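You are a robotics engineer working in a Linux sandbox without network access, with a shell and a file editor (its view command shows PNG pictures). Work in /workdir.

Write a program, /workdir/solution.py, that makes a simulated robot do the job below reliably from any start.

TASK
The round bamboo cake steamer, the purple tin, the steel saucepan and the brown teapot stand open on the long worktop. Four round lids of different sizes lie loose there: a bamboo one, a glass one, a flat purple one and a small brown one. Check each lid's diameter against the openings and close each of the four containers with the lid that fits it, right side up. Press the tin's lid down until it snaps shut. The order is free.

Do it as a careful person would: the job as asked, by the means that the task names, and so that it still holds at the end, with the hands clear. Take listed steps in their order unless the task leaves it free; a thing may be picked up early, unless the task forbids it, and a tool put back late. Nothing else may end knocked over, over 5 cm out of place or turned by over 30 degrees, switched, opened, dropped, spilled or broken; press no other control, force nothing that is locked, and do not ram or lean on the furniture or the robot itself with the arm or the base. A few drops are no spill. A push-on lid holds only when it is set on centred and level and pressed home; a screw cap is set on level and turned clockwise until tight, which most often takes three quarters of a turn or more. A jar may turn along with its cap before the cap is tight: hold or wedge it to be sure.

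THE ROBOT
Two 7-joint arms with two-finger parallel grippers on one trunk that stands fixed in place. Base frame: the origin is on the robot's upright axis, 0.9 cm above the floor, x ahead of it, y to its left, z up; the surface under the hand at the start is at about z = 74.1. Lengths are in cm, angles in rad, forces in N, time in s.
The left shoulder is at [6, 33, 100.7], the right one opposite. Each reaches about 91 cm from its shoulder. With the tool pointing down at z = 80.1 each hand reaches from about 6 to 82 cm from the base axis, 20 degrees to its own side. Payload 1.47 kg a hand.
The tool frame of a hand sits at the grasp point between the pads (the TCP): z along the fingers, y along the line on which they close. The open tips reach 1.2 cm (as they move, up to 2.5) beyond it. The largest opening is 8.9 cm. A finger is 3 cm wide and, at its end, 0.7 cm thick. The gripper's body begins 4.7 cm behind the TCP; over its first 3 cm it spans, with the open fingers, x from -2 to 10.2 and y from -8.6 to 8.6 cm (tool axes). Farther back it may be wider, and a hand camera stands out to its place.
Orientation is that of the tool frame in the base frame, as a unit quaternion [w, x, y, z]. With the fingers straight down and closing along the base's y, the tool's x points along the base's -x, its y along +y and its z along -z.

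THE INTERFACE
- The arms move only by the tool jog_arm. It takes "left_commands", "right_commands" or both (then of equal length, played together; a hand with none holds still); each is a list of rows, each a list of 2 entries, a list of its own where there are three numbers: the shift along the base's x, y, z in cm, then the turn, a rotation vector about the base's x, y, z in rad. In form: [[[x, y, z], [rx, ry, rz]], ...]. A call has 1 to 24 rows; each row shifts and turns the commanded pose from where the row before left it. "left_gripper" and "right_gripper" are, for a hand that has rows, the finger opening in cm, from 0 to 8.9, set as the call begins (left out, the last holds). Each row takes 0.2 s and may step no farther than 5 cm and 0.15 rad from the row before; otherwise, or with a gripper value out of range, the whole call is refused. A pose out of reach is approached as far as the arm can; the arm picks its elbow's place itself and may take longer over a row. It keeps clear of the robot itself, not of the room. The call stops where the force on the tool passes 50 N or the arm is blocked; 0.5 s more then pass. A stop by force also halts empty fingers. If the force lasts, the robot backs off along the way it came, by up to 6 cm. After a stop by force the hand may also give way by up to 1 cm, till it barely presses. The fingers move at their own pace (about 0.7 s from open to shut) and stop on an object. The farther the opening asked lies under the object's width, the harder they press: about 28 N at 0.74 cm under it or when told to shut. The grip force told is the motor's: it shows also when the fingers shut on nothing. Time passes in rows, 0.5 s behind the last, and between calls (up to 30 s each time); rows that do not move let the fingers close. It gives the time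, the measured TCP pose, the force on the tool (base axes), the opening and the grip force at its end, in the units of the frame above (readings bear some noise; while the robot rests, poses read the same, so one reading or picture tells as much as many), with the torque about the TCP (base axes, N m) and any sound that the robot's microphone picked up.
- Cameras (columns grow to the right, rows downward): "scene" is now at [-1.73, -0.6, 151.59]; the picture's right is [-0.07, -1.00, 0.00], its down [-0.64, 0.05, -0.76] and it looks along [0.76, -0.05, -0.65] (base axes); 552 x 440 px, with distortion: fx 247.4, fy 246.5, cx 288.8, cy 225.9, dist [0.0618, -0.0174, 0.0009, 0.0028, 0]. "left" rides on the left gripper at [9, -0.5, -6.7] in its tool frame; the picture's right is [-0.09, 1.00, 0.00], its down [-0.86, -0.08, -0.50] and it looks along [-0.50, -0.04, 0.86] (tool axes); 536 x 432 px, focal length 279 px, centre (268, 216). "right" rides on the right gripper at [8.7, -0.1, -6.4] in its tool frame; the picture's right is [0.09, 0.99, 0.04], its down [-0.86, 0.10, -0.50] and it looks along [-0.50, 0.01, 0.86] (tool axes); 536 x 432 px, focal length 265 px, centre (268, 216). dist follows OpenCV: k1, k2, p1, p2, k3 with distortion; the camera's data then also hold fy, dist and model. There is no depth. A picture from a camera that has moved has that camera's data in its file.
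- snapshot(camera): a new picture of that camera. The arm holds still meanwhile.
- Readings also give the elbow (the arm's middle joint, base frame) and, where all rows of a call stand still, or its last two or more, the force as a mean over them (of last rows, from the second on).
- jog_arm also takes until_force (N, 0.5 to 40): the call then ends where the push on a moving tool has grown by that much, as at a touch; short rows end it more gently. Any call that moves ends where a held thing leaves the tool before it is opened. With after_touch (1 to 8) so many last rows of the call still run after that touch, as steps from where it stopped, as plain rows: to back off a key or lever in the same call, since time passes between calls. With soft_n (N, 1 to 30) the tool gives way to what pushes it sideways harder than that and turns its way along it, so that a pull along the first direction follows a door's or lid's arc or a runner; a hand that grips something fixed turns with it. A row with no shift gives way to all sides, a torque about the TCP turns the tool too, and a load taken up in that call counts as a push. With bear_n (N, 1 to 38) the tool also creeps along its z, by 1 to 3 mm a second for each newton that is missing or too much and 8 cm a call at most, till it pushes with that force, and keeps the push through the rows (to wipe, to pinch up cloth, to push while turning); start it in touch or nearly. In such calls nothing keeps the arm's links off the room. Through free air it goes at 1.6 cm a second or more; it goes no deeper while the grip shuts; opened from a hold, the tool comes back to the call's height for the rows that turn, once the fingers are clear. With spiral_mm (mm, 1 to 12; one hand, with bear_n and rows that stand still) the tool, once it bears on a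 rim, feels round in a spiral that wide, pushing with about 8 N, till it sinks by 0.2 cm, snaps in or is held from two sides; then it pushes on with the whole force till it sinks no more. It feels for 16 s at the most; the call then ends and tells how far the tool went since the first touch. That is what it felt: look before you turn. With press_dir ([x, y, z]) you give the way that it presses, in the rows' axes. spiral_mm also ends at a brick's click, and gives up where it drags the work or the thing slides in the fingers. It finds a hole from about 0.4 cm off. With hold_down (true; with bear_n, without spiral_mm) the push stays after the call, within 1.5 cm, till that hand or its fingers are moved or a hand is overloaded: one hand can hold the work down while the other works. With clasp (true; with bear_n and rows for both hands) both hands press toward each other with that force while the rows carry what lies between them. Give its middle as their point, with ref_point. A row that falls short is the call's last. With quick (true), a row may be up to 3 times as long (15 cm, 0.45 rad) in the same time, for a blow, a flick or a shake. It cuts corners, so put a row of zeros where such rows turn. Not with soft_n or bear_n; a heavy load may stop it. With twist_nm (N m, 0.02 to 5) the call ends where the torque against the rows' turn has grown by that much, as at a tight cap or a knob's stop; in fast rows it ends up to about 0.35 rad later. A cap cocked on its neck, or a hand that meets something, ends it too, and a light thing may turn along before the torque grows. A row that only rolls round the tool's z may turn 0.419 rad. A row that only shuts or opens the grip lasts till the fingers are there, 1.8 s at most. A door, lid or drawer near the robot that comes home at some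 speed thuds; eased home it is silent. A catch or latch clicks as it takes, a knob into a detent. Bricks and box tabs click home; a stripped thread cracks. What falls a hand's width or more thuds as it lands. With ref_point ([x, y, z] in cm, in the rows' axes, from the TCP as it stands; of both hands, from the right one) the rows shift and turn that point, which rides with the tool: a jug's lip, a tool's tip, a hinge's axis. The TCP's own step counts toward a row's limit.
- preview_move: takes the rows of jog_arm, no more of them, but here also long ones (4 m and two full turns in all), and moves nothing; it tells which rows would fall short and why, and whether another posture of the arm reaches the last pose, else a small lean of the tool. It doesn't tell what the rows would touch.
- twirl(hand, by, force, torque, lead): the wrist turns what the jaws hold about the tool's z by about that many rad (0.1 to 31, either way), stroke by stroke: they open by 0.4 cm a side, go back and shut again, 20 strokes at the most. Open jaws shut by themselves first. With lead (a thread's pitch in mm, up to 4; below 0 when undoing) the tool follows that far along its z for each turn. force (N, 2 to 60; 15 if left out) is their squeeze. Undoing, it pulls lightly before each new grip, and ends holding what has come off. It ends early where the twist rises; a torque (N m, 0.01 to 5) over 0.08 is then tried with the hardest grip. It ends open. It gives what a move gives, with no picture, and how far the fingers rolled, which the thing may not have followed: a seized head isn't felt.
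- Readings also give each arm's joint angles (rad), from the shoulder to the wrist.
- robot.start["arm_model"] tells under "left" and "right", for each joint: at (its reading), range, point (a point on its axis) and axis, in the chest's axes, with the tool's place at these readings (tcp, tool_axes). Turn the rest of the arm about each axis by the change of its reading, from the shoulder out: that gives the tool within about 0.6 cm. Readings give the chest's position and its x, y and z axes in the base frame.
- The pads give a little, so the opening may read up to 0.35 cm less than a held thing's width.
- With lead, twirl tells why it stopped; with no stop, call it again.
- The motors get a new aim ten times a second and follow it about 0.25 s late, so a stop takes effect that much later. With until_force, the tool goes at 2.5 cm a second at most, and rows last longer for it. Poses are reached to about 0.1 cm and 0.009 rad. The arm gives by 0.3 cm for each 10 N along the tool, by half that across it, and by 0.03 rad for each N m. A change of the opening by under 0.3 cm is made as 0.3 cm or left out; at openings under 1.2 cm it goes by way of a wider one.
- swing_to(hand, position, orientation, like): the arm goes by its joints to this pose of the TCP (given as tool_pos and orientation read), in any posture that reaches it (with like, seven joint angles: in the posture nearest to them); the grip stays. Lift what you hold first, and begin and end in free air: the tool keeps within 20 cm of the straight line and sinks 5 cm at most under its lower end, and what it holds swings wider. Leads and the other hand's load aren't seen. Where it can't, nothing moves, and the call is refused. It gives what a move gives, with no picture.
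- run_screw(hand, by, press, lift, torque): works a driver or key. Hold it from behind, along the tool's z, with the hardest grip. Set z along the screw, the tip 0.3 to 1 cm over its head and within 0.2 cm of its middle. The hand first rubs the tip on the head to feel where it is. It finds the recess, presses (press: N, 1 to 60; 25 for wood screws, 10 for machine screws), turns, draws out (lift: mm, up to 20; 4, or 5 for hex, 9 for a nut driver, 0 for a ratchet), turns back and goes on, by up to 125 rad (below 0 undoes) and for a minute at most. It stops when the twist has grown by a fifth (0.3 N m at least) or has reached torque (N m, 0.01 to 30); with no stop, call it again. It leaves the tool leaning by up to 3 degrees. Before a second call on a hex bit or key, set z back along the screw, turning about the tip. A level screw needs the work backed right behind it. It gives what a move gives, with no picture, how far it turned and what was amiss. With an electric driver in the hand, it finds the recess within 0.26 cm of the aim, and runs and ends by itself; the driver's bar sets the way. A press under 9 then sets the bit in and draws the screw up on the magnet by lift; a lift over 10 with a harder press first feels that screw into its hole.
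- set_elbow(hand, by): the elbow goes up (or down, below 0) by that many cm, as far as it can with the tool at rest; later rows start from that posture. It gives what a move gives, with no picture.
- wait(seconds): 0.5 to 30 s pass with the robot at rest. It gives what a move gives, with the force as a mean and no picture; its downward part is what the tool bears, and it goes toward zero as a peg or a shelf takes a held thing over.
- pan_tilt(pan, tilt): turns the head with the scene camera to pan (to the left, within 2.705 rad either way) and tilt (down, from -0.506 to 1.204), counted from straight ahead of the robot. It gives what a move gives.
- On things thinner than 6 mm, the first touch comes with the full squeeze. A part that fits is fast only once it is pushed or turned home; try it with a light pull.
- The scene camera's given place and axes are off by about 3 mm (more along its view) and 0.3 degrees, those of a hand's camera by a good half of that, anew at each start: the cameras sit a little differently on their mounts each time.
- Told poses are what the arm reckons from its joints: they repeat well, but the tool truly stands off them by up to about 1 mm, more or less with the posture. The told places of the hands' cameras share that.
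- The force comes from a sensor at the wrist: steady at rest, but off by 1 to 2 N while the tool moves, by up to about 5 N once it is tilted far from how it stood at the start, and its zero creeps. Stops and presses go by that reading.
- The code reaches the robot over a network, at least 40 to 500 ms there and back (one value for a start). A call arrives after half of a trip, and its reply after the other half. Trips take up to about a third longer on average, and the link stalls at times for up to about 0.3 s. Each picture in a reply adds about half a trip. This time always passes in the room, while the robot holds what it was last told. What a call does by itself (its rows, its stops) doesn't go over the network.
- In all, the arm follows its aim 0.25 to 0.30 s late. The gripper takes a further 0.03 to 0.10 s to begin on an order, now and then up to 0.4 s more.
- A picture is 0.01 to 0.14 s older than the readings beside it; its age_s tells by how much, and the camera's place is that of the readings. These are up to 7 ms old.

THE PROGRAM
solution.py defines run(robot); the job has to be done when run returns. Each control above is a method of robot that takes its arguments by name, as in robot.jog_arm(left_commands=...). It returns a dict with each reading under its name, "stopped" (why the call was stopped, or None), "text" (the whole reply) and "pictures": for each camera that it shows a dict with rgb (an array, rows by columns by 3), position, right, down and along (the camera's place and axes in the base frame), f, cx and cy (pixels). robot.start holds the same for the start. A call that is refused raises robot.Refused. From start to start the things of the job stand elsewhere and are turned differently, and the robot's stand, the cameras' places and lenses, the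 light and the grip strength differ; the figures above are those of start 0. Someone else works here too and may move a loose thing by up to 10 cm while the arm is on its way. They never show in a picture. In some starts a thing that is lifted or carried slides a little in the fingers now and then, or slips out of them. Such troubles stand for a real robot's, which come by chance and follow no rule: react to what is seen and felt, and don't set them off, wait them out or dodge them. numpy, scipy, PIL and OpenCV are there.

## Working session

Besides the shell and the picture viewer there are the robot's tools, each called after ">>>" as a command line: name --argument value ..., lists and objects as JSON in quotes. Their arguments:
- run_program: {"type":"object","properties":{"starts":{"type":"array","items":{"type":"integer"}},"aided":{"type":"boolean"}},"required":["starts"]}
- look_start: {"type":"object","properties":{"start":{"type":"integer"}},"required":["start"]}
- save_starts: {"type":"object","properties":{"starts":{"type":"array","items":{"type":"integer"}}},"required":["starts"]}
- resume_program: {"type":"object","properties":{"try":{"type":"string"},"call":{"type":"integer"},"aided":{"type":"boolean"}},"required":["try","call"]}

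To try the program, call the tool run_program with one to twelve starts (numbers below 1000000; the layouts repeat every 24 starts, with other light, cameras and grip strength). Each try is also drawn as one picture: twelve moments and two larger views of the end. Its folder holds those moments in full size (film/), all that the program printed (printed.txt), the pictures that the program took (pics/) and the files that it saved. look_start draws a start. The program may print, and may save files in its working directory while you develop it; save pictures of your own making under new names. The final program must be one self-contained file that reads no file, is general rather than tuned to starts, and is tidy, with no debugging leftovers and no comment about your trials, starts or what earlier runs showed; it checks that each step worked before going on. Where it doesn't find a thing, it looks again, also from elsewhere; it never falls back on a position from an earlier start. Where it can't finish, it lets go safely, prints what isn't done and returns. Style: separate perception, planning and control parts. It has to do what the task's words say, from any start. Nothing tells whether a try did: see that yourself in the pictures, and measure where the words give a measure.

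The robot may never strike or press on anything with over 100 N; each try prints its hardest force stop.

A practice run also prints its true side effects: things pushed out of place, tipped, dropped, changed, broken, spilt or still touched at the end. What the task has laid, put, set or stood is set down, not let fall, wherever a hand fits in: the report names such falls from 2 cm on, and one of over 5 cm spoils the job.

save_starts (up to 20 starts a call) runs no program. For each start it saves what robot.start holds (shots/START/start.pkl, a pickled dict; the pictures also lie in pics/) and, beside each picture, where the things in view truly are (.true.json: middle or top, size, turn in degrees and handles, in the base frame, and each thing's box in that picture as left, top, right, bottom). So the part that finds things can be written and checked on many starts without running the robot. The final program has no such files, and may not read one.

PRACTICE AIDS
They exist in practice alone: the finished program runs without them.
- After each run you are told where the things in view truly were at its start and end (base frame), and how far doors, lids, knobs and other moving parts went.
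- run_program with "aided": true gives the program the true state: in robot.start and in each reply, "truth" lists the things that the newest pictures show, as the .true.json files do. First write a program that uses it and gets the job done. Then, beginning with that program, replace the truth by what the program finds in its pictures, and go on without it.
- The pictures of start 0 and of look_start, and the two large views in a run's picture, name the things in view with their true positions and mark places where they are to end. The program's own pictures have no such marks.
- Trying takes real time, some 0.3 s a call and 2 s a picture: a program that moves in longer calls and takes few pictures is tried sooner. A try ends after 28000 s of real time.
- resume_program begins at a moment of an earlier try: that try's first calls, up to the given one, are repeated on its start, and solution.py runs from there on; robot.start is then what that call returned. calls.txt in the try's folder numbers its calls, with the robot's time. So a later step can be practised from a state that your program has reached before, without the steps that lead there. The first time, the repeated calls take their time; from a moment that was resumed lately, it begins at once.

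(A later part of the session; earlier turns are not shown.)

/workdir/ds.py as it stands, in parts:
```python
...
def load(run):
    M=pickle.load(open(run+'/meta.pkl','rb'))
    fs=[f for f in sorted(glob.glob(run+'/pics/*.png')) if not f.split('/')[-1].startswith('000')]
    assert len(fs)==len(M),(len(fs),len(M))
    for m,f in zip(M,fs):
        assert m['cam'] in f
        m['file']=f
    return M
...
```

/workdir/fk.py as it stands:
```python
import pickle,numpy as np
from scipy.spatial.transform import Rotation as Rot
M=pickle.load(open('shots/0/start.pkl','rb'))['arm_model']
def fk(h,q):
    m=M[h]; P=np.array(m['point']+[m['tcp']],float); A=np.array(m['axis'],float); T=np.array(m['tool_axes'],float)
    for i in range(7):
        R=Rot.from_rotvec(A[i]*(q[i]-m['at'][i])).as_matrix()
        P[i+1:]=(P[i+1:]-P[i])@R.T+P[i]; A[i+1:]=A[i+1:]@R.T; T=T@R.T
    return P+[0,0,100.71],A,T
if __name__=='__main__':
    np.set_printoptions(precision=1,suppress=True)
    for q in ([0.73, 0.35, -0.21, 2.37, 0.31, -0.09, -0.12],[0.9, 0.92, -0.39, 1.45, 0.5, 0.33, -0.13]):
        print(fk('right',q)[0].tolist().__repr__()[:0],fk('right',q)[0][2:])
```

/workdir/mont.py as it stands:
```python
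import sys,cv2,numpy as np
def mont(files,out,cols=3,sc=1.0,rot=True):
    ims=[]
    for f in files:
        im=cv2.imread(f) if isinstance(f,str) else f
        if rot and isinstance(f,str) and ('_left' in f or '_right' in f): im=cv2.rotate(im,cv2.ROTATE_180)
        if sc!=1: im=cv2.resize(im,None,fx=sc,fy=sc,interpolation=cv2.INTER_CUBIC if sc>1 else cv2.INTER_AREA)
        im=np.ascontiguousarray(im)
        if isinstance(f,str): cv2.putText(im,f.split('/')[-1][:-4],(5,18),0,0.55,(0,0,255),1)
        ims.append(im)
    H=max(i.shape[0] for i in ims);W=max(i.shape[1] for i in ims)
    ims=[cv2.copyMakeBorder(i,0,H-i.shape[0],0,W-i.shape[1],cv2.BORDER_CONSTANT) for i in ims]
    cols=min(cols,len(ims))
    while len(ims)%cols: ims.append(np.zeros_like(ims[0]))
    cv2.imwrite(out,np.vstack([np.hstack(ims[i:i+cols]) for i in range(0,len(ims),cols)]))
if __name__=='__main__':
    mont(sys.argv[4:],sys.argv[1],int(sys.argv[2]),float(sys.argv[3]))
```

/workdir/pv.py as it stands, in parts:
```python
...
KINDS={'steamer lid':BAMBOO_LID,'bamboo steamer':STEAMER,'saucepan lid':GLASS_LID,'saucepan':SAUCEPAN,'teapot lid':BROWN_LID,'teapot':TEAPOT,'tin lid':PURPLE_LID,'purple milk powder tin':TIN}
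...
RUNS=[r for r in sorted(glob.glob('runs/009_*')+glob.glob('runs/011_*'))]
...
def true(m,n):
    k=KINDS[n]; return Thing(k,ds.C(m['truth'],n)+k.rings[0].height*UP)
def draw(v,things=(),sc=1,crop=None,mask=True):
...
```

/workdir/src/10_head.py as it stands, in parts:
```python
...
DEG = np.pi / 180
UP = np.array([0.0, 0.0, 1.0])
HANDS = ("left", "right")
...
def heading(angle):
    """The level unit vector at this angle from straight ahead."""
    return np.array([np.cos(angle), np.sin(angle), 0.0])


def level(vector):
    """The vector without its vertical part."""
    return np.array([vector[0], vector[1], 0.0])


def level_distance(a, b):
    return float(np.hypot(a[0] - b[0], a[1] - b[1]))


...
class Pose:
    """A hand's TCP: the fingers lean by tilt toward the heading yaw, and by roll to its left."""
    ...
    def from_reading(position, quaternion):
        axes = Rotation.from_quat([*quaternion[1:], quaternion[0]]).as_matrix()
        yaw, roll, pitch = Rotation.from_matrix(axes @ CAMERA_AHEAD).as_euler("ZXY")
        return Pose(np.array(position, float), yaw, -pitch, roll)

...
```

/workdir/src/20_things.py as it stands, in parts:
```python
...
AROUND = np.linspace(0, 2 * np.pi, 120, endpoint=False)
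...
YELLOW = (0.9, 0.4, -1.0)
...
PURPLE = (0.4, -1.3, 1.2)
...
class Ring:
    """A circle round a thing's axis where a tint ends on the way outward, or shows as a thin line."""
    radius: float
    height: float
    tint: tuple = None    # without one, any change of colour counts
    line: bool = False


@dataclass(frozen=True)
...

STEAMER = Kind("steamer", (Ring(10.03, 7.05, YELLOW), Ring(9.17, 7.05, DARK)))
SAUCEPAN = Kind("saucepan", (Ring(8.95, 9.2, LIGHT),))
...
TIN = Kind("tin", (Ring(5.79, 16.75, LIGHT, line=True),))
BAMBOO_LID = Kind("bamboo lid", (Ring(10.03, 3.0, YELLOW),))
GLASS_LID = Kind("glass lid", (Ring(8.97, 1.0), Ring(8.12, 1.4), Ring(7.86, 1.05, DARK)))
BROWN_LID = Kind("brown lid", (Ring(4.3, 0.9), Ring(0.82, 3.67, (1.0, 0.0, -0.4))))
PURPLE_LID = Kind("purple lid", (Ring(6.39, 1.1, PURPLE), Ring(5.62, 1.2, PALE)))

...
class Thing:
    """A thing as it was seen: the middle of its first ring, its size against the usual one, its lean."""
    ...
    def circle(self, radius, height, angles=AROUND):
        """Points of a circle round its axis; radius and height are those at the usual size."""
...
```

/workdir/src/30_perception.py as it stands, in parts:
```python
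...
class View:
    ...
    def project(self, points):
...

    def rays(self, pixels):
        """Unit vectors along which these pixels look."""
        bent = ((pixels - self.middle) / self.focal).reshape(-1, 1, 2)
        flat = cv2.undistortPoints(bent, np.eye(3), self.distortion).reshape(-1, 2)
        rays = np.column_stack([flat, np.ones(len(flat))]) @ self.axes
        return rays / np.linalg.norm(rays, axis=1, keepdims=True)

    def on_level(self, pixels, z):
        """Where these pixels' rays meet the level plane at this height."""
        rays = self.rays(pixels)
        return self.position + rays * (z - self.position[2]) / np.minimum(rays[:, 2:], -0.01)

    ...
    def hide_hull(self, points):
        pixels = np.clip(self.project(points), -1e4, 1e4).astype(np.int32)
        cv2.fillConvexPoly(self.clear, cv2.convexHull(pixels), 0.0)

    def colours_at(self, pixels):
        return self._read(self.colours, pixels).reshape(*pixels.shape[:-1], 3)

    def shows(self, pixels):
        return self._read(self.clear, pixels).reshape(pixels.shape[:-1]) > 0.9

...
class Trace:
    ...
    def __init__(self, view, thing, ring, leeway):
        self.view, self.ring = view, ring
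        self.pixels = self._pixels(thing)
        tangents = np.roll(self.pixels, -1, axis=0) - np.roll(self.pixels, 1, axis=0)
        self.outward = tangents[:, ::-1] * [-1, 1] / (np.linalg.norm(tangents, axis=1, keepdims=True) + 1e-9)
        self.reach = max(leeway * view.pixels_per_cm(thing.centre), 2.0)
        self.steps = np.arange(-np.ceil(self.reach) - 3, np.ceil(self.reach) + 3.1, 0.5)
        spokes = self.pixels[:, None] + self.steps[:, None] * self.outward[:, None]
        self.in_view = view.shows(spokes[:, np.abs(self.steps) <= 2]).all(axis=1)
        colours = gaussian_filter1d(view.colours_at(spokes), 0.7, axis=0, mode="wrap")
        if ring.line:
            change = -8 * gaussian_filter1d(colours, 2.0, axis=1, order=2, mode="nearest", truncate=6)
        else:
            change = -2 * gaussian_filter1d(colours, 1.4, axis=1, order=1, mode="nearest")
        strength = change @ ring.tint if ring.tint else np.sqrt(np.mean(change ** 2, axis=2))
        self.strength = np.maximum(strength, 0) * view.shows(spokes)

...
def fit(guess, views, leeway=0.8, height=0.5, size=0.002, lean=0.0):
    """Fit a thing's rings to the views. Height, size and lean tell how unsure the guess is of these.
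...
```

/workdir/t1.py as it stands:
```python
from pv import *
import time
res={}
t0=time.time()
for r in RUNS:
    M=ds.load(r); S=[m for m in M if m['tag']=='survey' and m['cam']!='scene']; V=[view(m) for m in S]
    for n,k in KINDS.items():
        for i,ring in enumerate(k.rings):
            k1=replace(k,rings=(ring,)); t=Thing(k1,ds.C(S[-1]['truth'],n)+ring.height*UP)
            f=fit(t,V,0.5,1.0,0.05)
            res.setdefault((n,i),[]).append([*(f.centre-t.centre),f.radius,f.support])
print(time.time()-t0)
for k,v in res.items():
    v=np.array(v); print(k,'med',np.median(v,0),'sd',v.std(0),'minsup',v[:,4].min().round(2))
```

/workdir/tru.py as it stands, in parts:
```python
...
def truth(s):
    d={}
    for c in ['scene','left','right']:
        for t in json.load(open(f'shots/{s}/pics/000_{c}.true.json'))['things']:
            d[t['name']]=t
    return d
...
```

```bash
cd /workdir; sed -i 's/^ORANGE = .*/ORANGE = (1.1, 0.0, -0.45)/; s/Ring(0.82, 3.67, (1.0, 0.0, -0.4))/Ring(0.82, 3.67, ORANGE)/' src/20_things.py
cat >> src/30_perception.py <<'EOF'
def likely_centres(guess, views, distance, count):
    """The places within this distance of the guess at which the most edges curve round its first ring."""
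    cell = 0.5
    bins = np.arange(-distance, distance + cell, cell)
    votes = np.zeros((len(bins) - 1, len(bins) - 1))
    for view in views:
        pixels, directions = view.edges
        if not len(pixels):
            continue
        points = view.on_level(pixels, guess.centre[2])
        along = view.on_level(pixels + directions, guess.centre[2]) - points
        lengths = np.linalg.norm(along, axis=1) + 1e-9
        across = np.cross(along, UP) / lengths[:, None]
        for side in (-1, 1):
            offsets = points + side * guess.radius * across - guess.centre
            votes += np.histogram2d(offsets[:, 0], offsets[:, 1], bins, weights=np.minimum(lengths, cell))[0]
    votes = cv2.GaussianBlur(votes, (0, 0), 1.3) - cv2.GaussianBlur(votes, (0, 0), 4.0)
    peaks = np.argwhere((votes > 0) & (votes == cv2.dilate(votes, np.ones((7, 7)))))
    peaks = peaks[np.argsort(-votes[tuple(peaks.T)])[:count]]
    return [guess.centre + level(bins[peak] + cell / 2) for peak in peaks]


EOF
cat > t7.py <<'EOF'
from pv import *
import time,sys
res={}
dz=float(sys.argv[1]); sc=float(sys.argv[2])
for r in RUNS:
    M=ds.load(r); S=[m for m in M if m['tag']=='survey' and m['cam']!='scene']; V=[view(m) for m in S]
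    t0=time.process_time()
    for n,k in KINDS.items():
        t=true(S[-1],n); g=Thing(k,np.array([60,0,t.centre[2]+dz]),sc)
        cs=likely_centres(g,V,70,4); fs=[fit(replace(g,centre=c),V,1.0,1.0,0.03) for c in cs]
        ok=[level_distance(f.centre,t.centre)<0.6 for f in fs]
        i=ok.index(True) if any(ok) else -1
        res.setdefault(n,[]).append([i,level_distance(cs[i],t.centre),fs[i].scale,fs[i].support,max([f.support for f,o in zip(fs,ok) if not o]+[0])])
    print(round(time.process_time()-t0,1),end=' ')
print()
for k,v in res.items():
    v=np.array(v); print(k,'rank',v[:,0].astype(int),'err',v[:,1].max().round(2),'scale',v[:,2].min().round(3),v[:,2].max().round(3),'minsup',v[:,3].min().round(2),'maxfalse',v[:,4].max().round(2))
EOF
export OMP_NUM_THREADS=1 OPENBLAS_NUM_THREADS=1; python t7.py 0 1 > /tmp/a & python t7.py 1.3 1.04 > /tmp/b; wait; cat /tmp/a /tmp/b;  python t7.py -1.3 0.96
```

```text
2.1 2.1 2.2 2.1 2.3 2.1 2.1 2.2 2.2 2.3 2.2 2.2 
steamer lid rank [0 0 0 0 0 0 0 0 0 0 0 0] err 0.74 scale 0.997 1.035 minsup 0.55 maxfalse 0.95
bamboo steamer rank [0 0 0 0 0 0 0 0 0 0 0 0] err 0.51 scale 0.996 1.001 minsup 0.62 maxfalse 0.65
saucepan lid rank [0 0 0 0 0 0 0 0 0 0 0 0] err 0.65 scale 1.0 1.004 minsup 0.55 maxfalse 0.41
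saucepan rank [0 0 0 0 0 1 0 0 1 0 0 0] err 0.54 scale 0.997 1.009 minsup 0.81 maxfalse 0.93
teapot lid rank [0 0 0 0 0 0 0 0 0 0 0 0] err 0.67 scale 0.992 1.005 minsup 0.78 maxfalse 0.46
teapot rank [0 0 0 0 0 0 0 0 0 0 0 0] err 0.66 scale 0.99 1.01 minsup 0.98 maxfalse 0.29
tin lid rank [0 0 0 0 0 0 0 0 0 0 0 0] err 0.55 scale 0.994 1.004 minsup 0.92 maxfalse 0.32
purple milk powder tin rank [0 0 0 0 0 0 0 0 0 0 0 0] err 0.57 scale 0.996 1.007 minsup 0.89 maxfalse 0.87
2.2 2.2 2.2 2.2 2.2 2.2 2.2 2.2 2.2 2.2 2.2 2.3 
steamer lid rank [1 2 1 2 1 1 1 1 1 1 1 1] err 1.69 scale 0.998 1.025 minsup 0.71 maxfalse 0.87
bamboo steamer rank [0 0 0 0 0 0 0 0 0 0 0 0] err 1.77 scale 0.996 1.001 minsup 0.62 maxfalse 0.64
saucepan lid rank [1 2 1 0 1 1 1 1 1 1 2 1] err 0.79 scale 1.0 1.005 minsup 0.56 maxfalse 0.64
saucepan rank [1 0 1 1 0 1 0 1 1 1 1 0] err 1.67 scale 0.997 1.009 minsup 0.81 maxfalse 0.78
teapot lid rank [0 1 0 1 0 0 0 0 0 1 0 1] err 1.57 scale 0.993 1.006 minsup 0.78 maxfalse 0.51
teapot rank [0 0 0 0 0 0 0 3 2 1 3 1] err 0.74 scale 0.992 1.012 minsup 0.98 maxfalse 0.19
tin lid rank [0 0 0 0 0 0 0 0 0 0 0 0] err 0.86 scale 0.994 1.004 minsup 0.92 maxfalse 0.31
purple milk powder tin rank [0 0 1 0 0 0 1 1 0 0 0 0] err 1.68 scale 0.997 1.012 minsup 0.72 maxfalse 0.97
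2.2 2.2 2.2 2.2 2.3 2.3 2.2 2.1 2.3 2.3 2.2 2.2 
steamer lid rank [ 0  0  0  1  0  0  0  0  0  0 -1  0] err 66.43 scale 0.998 1.027 minsup 0.18 maxfalse 0.95
bamboo steamer rank [0 0 0 0 0 0 0 0 0 0 0 0] err 0.87 scale 0.996 1.001 minsup 0.62 maxfalse 0.69
saucepan lid rank [0 0 0 0 0 0 0 0 0 0 0 0] err 0.65 scale 1.0 1.004 minsup 0.52 maxfalse 0.41
saucepan rank [0 0 0 0 1 1 0 0 1 0 1 0] err 0.93 scale 0.997 1.008 minsup 0.81 maxfalse 0.98
teapot lid rank [0 0 0 0 0 0 0 0 0 0 0 0] err 0.51 scale 0.991 1.003 minsup 0.78 maxfalse 0.36
teapot rank [0 1 0 0 0 0 0 0 0 0 2 0] err 0.58 scale 0.99 1.009 minsup 0.93 maxfalse 0.35
tin lid rank [0 0 0 0 0 0 0 0 0 0 0 0] err 0.96 scale 0.994 1.003 minsup 0.73 maxfalse 0.47
purple milk powder tin rank [ 2  0  0  0 -1 -1  1  2  0  0  0  0] err 27.52 scale 0.993 1.006 minsup 0.32 maxfalse 0.87
```

```bash
cd /workdir; cat > t8.py <<'EOF'
from pv import *
import colorsys,tru
P={'steamer lid':(6,3.7),'bamboo steamer':(9.5,7.05),'saucepan lid':(8.5,1.2),'saucepan':(6.5,9.2),'teapot lid':(3,1.7),'teapot':(5,10.5),'tin lid':(3.5,1.2),'purple milk powder tin':(5.9,13)}
res={}
def add(v,m,r):
    c=v.colours[::4,::4][v.clear[::4,::4]>.9]; c=c[(c.min(1)>0.08)&(c.max(1)<0.97)]; grey=np.median(c/c.mean(1,keepdims=True),0)
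    for n in KINDS:
        if n not in m['truth']: continue
        t=true(m,n); pts=t.circle(*P[n]); px=v.project(pts); ok=v.shows(px)
        if 'milk' in n:
            d=v.position-pts; ok&=np.sum(d[:,:2]*(pts-t.centre)[:,:2],1)/5.9/np.linalg.norm(d,axis=1)>0.2
        if ok.sum()<(15 if 'milk' in n else 90): continue
        for nm,g in(('bal',grey),('raw',1)):
            col=np.median(v.colours_at(px)[ok],0)/g; h,s,val=colorsys.rgb_to_hsv(*col); res.setdefault((n,nm),[]).append([(h*360+40)%360-40,s,val])
for r in RUNS:
    M=ds.load(r)
    for m in M:
        if m['tag']=='survey': add(view(m),m,r)
for s in sorted(os.listdir('shots')):
    T=tru.truth(s); import pickle; st=pickle.load(open(f'shots/{s}/start.pkl','rb'))
    for c in HANDS:
        m=dict(cam=c,file=f'shots/{s}/pics/000_{c}.png',state=st,truth=T); add(view(m),m,s)
for k,v in sorted(res.items()):
    v=np.array(v); print(k,len(v),'H',np.percentile(v[:,0],[0,5,50,95,100]).round(),'S',np.percentile(v[:,1],[0,5,50,95,100]),'V',np.percentile(v[:,2],[0,50,100]))
EOF
python t8.py
```

```text
('bamboo steamer', 'bal') 72 H [32. 34. 39. 47. 55.] S [0.26 0.38 0.46 0.53 0.55] V [0.33 0.89 1.06]
('bamboo steamer', 'raw') 72 H [27. 30. 38. 47. 52.] S [0.33 0.34 0.46 0.54 0.58] V [0.33 0.89 1.03]
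('purple milk powder tin', 'bal') 117 H [-39. -25. 282. 311. 319.] S [0.29 0.32 0.56 0.71 0.79] V [0.09 0.28 0.47]
('purple milk powder tin', 'raw') 117 H [-39. -28. 281. 307. 318.] S [0.28 0.36 0.58 0.72 0.79] V [0.09 0.28 0.5 ]
('saucepan', 'bal') 78 H [ 23.  27.  40.  99. 285.] S [0.   0.02 0.06 0.11 0.13] V [0.27 0.49 0.71]
('saucepan', 'raw') 78 H [-39. -20.  53. 269. 303.] S [0.01 0.03 0.07 0.17 0.19] V [0.27 0.49 0.71]
('saucepan lid', 'bal') 117 H [-37.  -8.  46. 264. 318.] S [0.   0.01 0.03 0.07 0.1 ] V [0.21 0.53 0.85]
('saucepan lid', 'raw') 117 H [-36. -21.  99. 312. 320.] S [0.   0.02 0.06 0.13 0.15] V [0.22 0.53 0.86]
('steamer lid', 'bal') 69 H [33. 34. 39. 47. 63.] S [0.31 0.37 0.45 0.53 0.55] V [0.55 0.91 1.02]
('steamer lid', 'raw') 69 H [26. 29. 38. 48. 59.] S [0.29 0.33 0.44 0.54 0.57] V [0.55 0.92 1.04]
('teapot', 'bal') 68 H [18. 20. 26. 29. 31.] S [0.4  0.46 0.55 0.63 0.64] V [0.22 0.49 0.73]
('teapot', 'raw') 68 H [13. 16. 24. 30. 31.] S [0.31 0.42 0.55 0.63 0.67] V [0.22 0.48 0.69]
('teapot lid', 'bal') 130 H [20. 22. 25. 29. 31.] S [0.47 0.5  0.57 0.63 0.68] V [0.21 0.5  0.66]
('teapot lid', 'raw') 130 H [14. 18. 24. 29. 32.] S [0.41 0.48 0.56 0.63 0.7 ] V [0.21 0.5  0.68]
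('tin lid', 'bal') 122 H [ 86. 222. 230. 237. 249.] S [0.02 0.11 0.18 0.22 0.26] V [0.42 0.9  1.07]
('tin lid', 'raw') 122 H [202. 215. 233. 256. 284.] S [0.03 0.1  0.2  0.29 0.36] V [0.42 0.91 1.08]
```

```bash
cd /workdir; python - <<'EOF'
s=open('src/20_things.py').read()
s=s.replace('''    line: bool = False
''','''    line: bool = False
    walled: bool = False  # a wall of the same colour lies under it, so only its far side shows
''')
s=s.replace('Ring(10.03, 7.05, YELLOW)','Ring(10.03, 7.05, YELLOW, walled=True)').replace('Ring(10.03, 3.0, YELLOW)','Ring(10.03, 3.0, YELLOW, walled=True)').replace('Ring(6.39, 1.1, PURPLE)','Ring(6.39, 1.1, PURPLE, walled=True)')
open('src/20_things.py','w').write(s)
s=open('src/30_perception.py').read()
s=s.replace('''        colours = gaussian_filter1d(view.colours_at(spokes)''','''        if ring.walled:
            self.in_view &= view.facing(thing.circle(ring.radius, ring.height)) < 0.0
        colours = gaussian_filter1d(view.colours_at(spokes)''')
s=s.replace('''    def rays(self, pixels):''','''    def facing(self, circle):
        """How squarely an upright wall along this circle faces the camera, from -1 to 1."""
        sights = self.position - circle
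        return (sights[:, 0] * np.cos(AROUND) + sights[:, 1] * np.sin(AROUND)) / np.linalg.norm(sights, axis=1)

    def rays(self, pixels):''')
open('src/30_perception.py','w').write(s)
EOF
cat > t9.py <<'EOF'
from pv import *
res={}; ims=[]
PAIRS=[('steamer lid','bamboo steamer'),('saucepan lid','saucepan'),('teapot lid','teapot'),('tin lid','purple milk powder tin')]
def hide(v,l): v.hide_hull(np.vstack([l.circle(l.kind.rings[0].radius+0.35,h,AROUND) for h in (0.5,l.kind.rings[0].height)]))
for lid,box in PAIRS:
  for tag in (['wlow'] if lid!='tin lid' else ['over','low']):
    k=0
    for r in RUNS:
        M=ds.load(r)
        A=[m for m in M if m['tag']==tag+' '+lid]
        if not A: continue
        vs=[view(m) for m in A]; l=true(A[-1],lid)
        for v in vs: hide(v,fit(l,[v]) if lid=='tin lid' else l)
        t=true(A[-1],box); f=fit(t,vs,0.5,0.1)
        bad=[fit(replace(t,centre=t.centre+d*heading(a)),vs,0.5,0.1).support for d in (2,6) for a in np.arange(0,6.28,0.785)]
        res.setdefault(lid+tag,[]).append([*(f.centre-t.centre),f.support,max(bad)])
        if k<5: ims.append(draw(vs[0],[f],2,320)); k+=1
    while len(ims)%5: ims.append(ims[-1]*0)
for k,v in res.items(): print(k); print(np.array(v))
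mont(ims,'v/a.png',5,1,False)
EOF
python t9.py; python t1.py
```

```text
steamer lidwlow
[[ 0.16  0.21  0.    0.57  0.53]
 [-0.22 -0.1   0.    0.91  0.94]
 [ 0.02 -0.09 -0.    0.9   0.9 ]
 [ 0.36 -0.06  0.    0.93  0.93]
 [ 0.2  -0.26 -0.    1.    1.  ]
 [-0.2  -0.15 -0.    1.    1.  ]]
saucepan lidwlow
[[-0.07 -0.28 -0.    1.    0.41]
 [-0.18 -0.25  0.    0.98  1.  ]
 [-0.   -0.13  0.    1.    1.  ]
 [-0.12 -0.1  -0.    0.77  0.44]
 [-0.26 -0.2  -0.    0.73  0.8 ]
 [-0.03  0.01 -0.    1.    1.  ]]
teapot lidwlow
[[ 0.01 -0.21  0.    1.    0.67]
 [ 0.03 -0.17  0.    1.    1.  ]
 [ 0.02  0.13  0.    1.    1.  ]
 [ 0.1   0.18  0.    1.    1.  ]]
tin lidover
[[-0.08 -0.02  0.    0.6   0.47]
 [-0.23  0.01  0.01  0.77  0.77]
 [ 0.04 -0.24 -0.01  0.67  0.67]
 [-0.2   0.12  0.    0.67  0.47]]
tin lidlow
[[ 0.72 -0.04 -0.01  0.23  0.45]
 [ 0.28 -0.06 -0.02  0.6   0.47]
 [-0.1  -0.01  0.    0.43  0.33]
 [-0.11 -0.11  0.    0.07  0.39]
 [ 0.    0.    0.    0.    0.37]
 [ 0.    0.    0.    0.    0.37]]
6.725269317626953
('steamer lid', 0) med [-0.06 -0.13  0.   10.02  1.  ] sd [0.11 0.14 0.25 0.02 0.03] minsup 0.88
('bamboo steamer', 0) med [-0.04 -0.12 -0.12 10.03  0.99] sd [0.11 0.13 0.27 0.04 0.02] minsup 0.94
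('bamboo steamer', 1) med [-0.03 -0.16 -0.03  9.17  0.91] sd [0.1  0.11 0.23 0.02 0.09] minsup 0.69
('saucepan lid', 0) med [-0.03 -0.11 -0.24  8.89  0.65] sd [0.16 0.17 0.29 0.28 0.17] minsup 0.46
('saucepan lid', 1) med [-0.03 -0.21 -0.49  8.21  0.68] sd [0.15 0.21 0.26 0.38 0.17] minsup 0.45
('saucepan lid', 2) med [-0.04 -0.15 -0.16  7.95  0.82] sd [0.13 0.15 0.23 0.01 0.07] minsup 0.66
('saucepan', 0) med [-0.07 -0.15 -0.02  8.96  0.95] sd [0.1  0.18 0.26 0.03 0.05] minsup 0.81
('teapot lid', 0) med [-0.01 -0.08  0.06  4.3   0.99] sd [0.1  0.14 0.23 0.02 0.01] minsup 0.95
('teapot lid', 1) med [-0.05 -0.19  0.04  0.81  0.75] sd [0.08 0.14 0.27 0.01 0.05] minsup 0.7
('teapot', 0) med [ 0.03 -0.06 -0.04  3.86  1.  ] sd [0.18 0.17 0.2  0.02 0.01] minsup 0.98
('tin lid', 0) med [-0.03 -0.1   0.04  6.38  1.  ] sd [0.11 0.12 0.22 0.03 0.01] minsup 0.96
('tin lid', 1) med [-0.09 -0.13 -0.01  6.3   0.99] sd [0.12 0.14 0.23 0.36 0.09] minsup 0.76
('purple milk powder tin', 0) med [-0.03 -0.07 -0.05  5.79  0.96] sd [0.12 0.15 0.22 0.02 0.03] minsup 0.89
```

View /workdir/v/a.png

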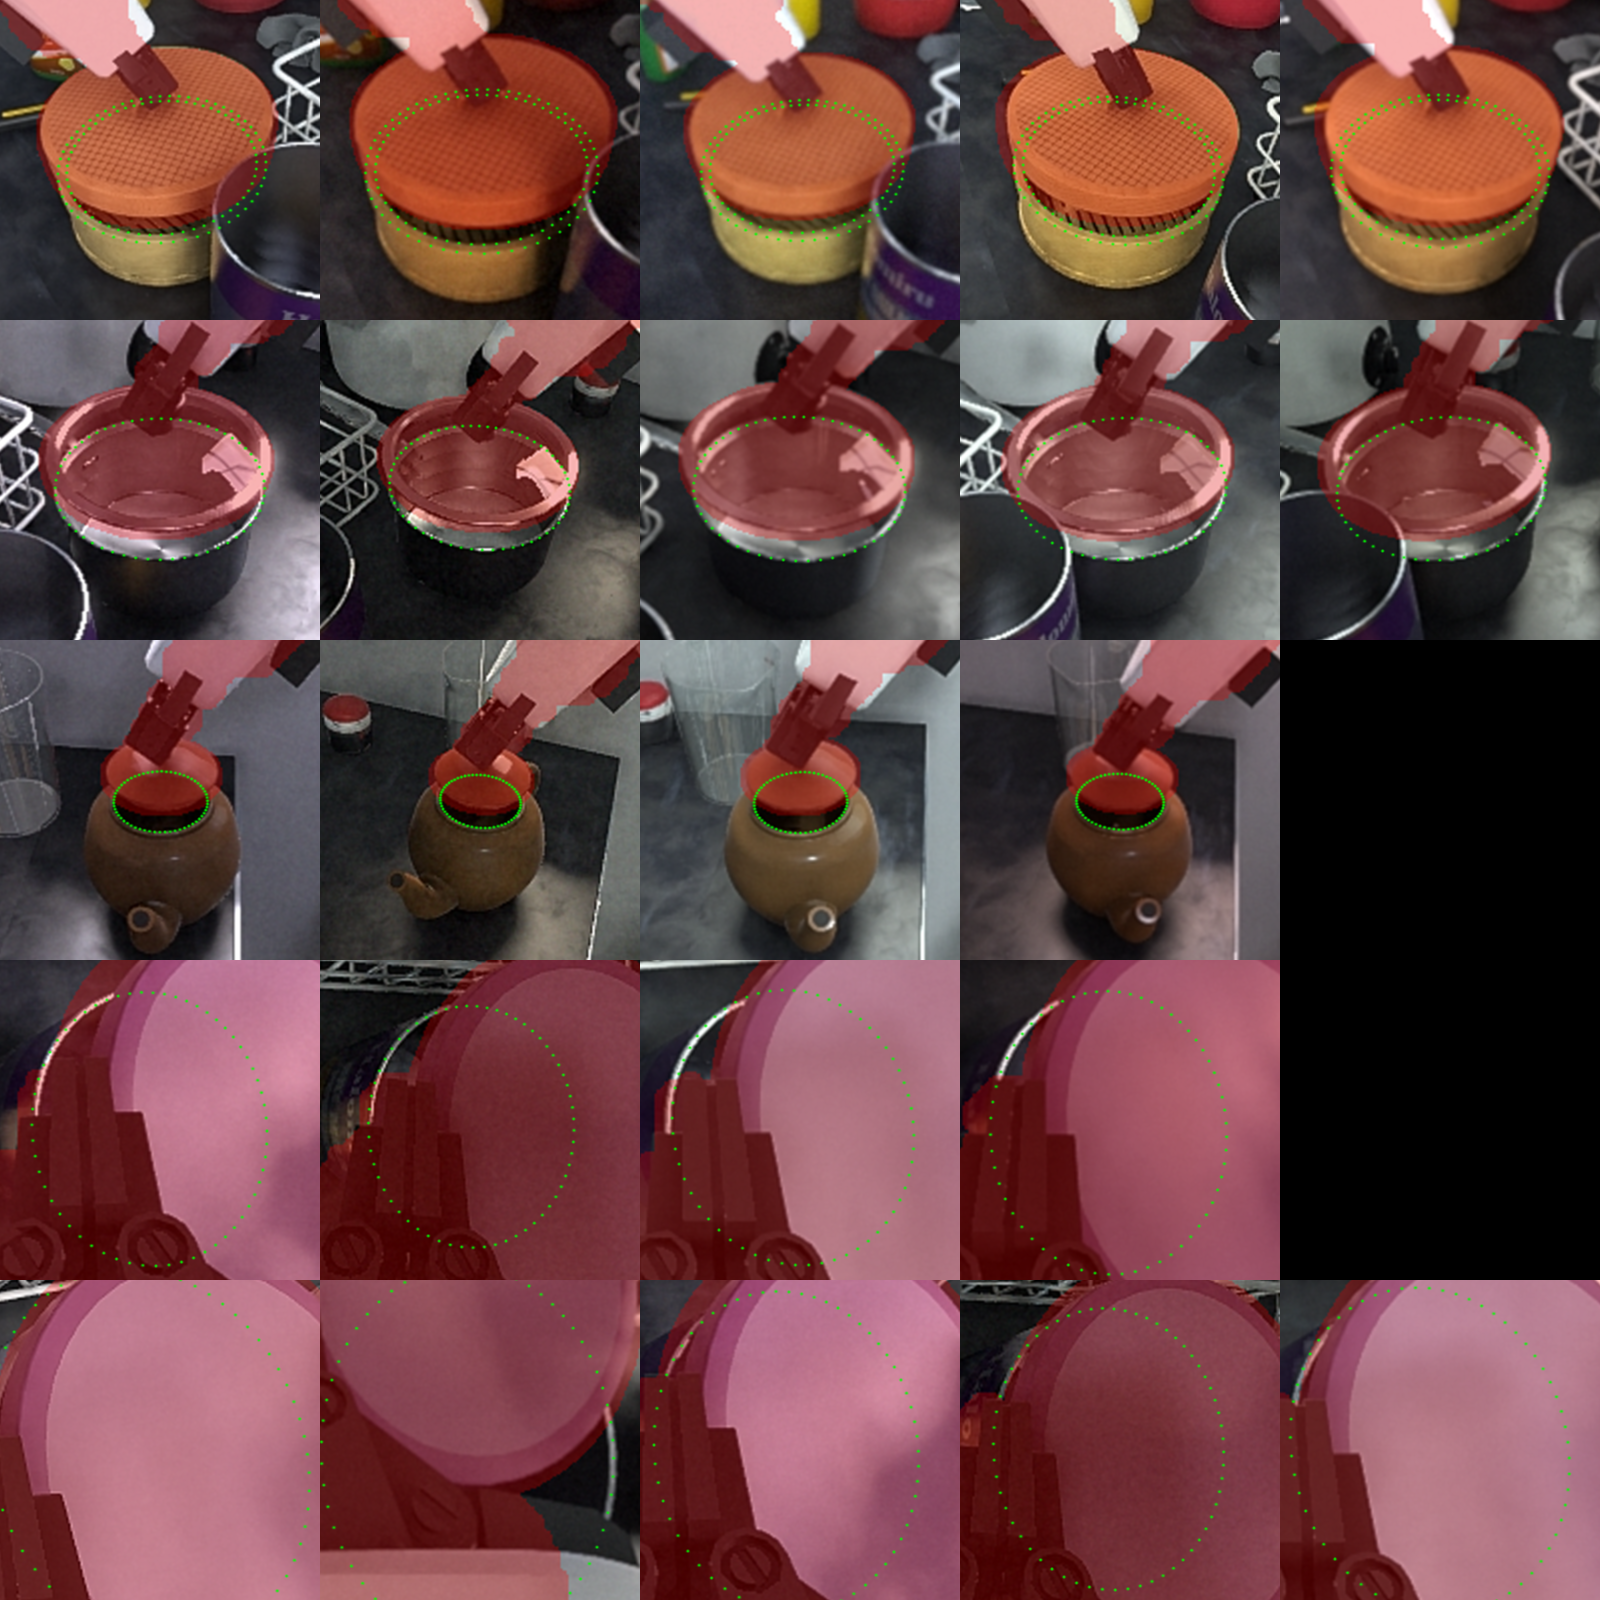

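```bash
cd /workdir; python -c "
from pv import *
for r in ['runs/011_start26']:
  M=ds.load(r); last=None
  for m in M:
    s=m['state']; h='right'
    if last is None or np.linalg.norm(np.array(s[h+'_tool_pos'])-last)>6:
        p=Pose.from_reading(s[h+'_tool_pos'],s[h+'_orientation']); last=p.position
        print(m['tag'][:20].ljust(20),p.position.round(),round(p.yaw/DEG),round(p.tilt/DEG),np.array(s[h+'_joint angles']),np.array(s[h+'_elbow']).round())
import fk
print(np.array(fk.M['right']['range']).tolist()); print(fk.fk('right',[0]*7)[0],fk.fk('right',[0]*7)[1]); print(fk.fk('left',[0]*7)[1])
for h in HANDS:
  P,A,T=fk.fk(h,[0.3,0,0,2.0,0,0.3,0]); print(h,P[[3,5,7]],T)
"
```

```text
survey               [ 42. -30. 112.] 0 30 [ 0.34 -0.82 -0.15  2.46 -0.26  0.99  0.29] [-11. -40. 124.]
survey               [ 62. -17. 112.] 0 30 [ 0.38 -0.02 -0.05  1.82 -0.23  0.85  0.44] [ 10. -32. 130.]
box bamboo steamer   [ 42. -38. 108.] 0 30 [ 0.24 -0.85 -0.32  2.57 -0.29  0.89  0.09] [-12. -39. 124.]
wahead steamer lid   [ 63.  -0. 104.] 66 68 [ 2.33 -0.95 -1.67  2.05 -0.04  0.06 -1.02] [ 26. -47. 117.]
box saucepan         [ 76. -16. 100.] 14 30 [ 2.95 -0.57 -2.58  1.45 -0.45  0.7   0.25] [ 26. -34. 123.]
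high saucepan lid    [51. -3. 98.] -45 30 [ 2.97 -0.48 -1.96  1.74 -0.96  1.46  2.03] [ 22. -31. 126.]
near saucepan lid    [55. -6. 90.] -45 30 [ 2.9  -0.63 -2.    1.83 -1.14  1.34  2.1 ] [ 26. -33. 123.]
shut saucepan lid    [55. -6. 82.] -45 30 [ 2.94 -0.79 -2.05  1.88 -1.32  1.29  2.23] [ 29. -33. 120.]
lift saucepan lid    [54.  0. 85.] -45 30 [ 3.06 -0.96 -1.9   1.69 -1.39  1.55  2.25] [ 31. -30. 116.]
up saucepan lid      [ 54.   1. 102.] -45 30 [ 3.06 -0.82 -1.69  1.45 -1.27  1.82  2.04] [ 28. -30. 120.]
ahead saucepan lid   [ 68.  -5. 102.] 13 30 [ 2.64 -1.07 -1.52  1.53 -1.46  1.29  0.87] [ 31. -41. 115.]
low saucepan lid     [ 81. -15.  94.] 14 30 [ 2.7  -1.3  -1.64  1.17 -1.54  1.15  0.54] [ 34. -40. 108.]
[[-3.05433, 3.05433], [-2.02458, 2.05949], [-3.05433, 3.05433], [-0.05236, 3.15905], [-3.05433, 3.05433], [-1.65806, 3.10669], [-3.05433, 3.05433]]
[[  6.   -33.   100.71]
 [  6.   -33.   100.71]
 [  6.   -33.   130.01]
 [ 11.25 -33.   130.01]
 [  3.5  -33.   164.27]
 [  3.5  -33.   164.27]
 [ -4.1  -33.   173.96]
 [ -4.1  -32.99 188.94]] [[ 0.  0.  1.]
 [ 0.  1.  0.]
 [ 0.  0.  1.]
 [ 0.  1. -0.]
 [ 0.  0.  1.]
 [ 0.  1. -0.]
 [ 0. -0.  1.]]
[[ 0.  0. -1.]
 [ 0.  1.  0.]
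 [-0.  0. -1.]
 [ 0.  1.  0.]
 [ 0. -0. -1.]
 [ 0.  1.  0.]
 [ 0. -0. -1.]]
left [[ 11.01  31.45 130.01]
 [ 43.84  21.29 122.8 ]
 [ 66.27  14.36 112.03]] [[ 0.64 -0.2   0.75]
 [-0.3  -0.96 -0.  ]
 [ 0.71 -0.22 -0.67]]
right [[ 11.02 -31.45 130.01]
 [ 43.86 -21.3  122.8 ]
 [ 66.28 -14.36 112.03]] [[ 0.64  0.2   0.75]
 [ 0.3  -0.96  0.  ]
 [ 0.71  0.22 -0.67]]
```

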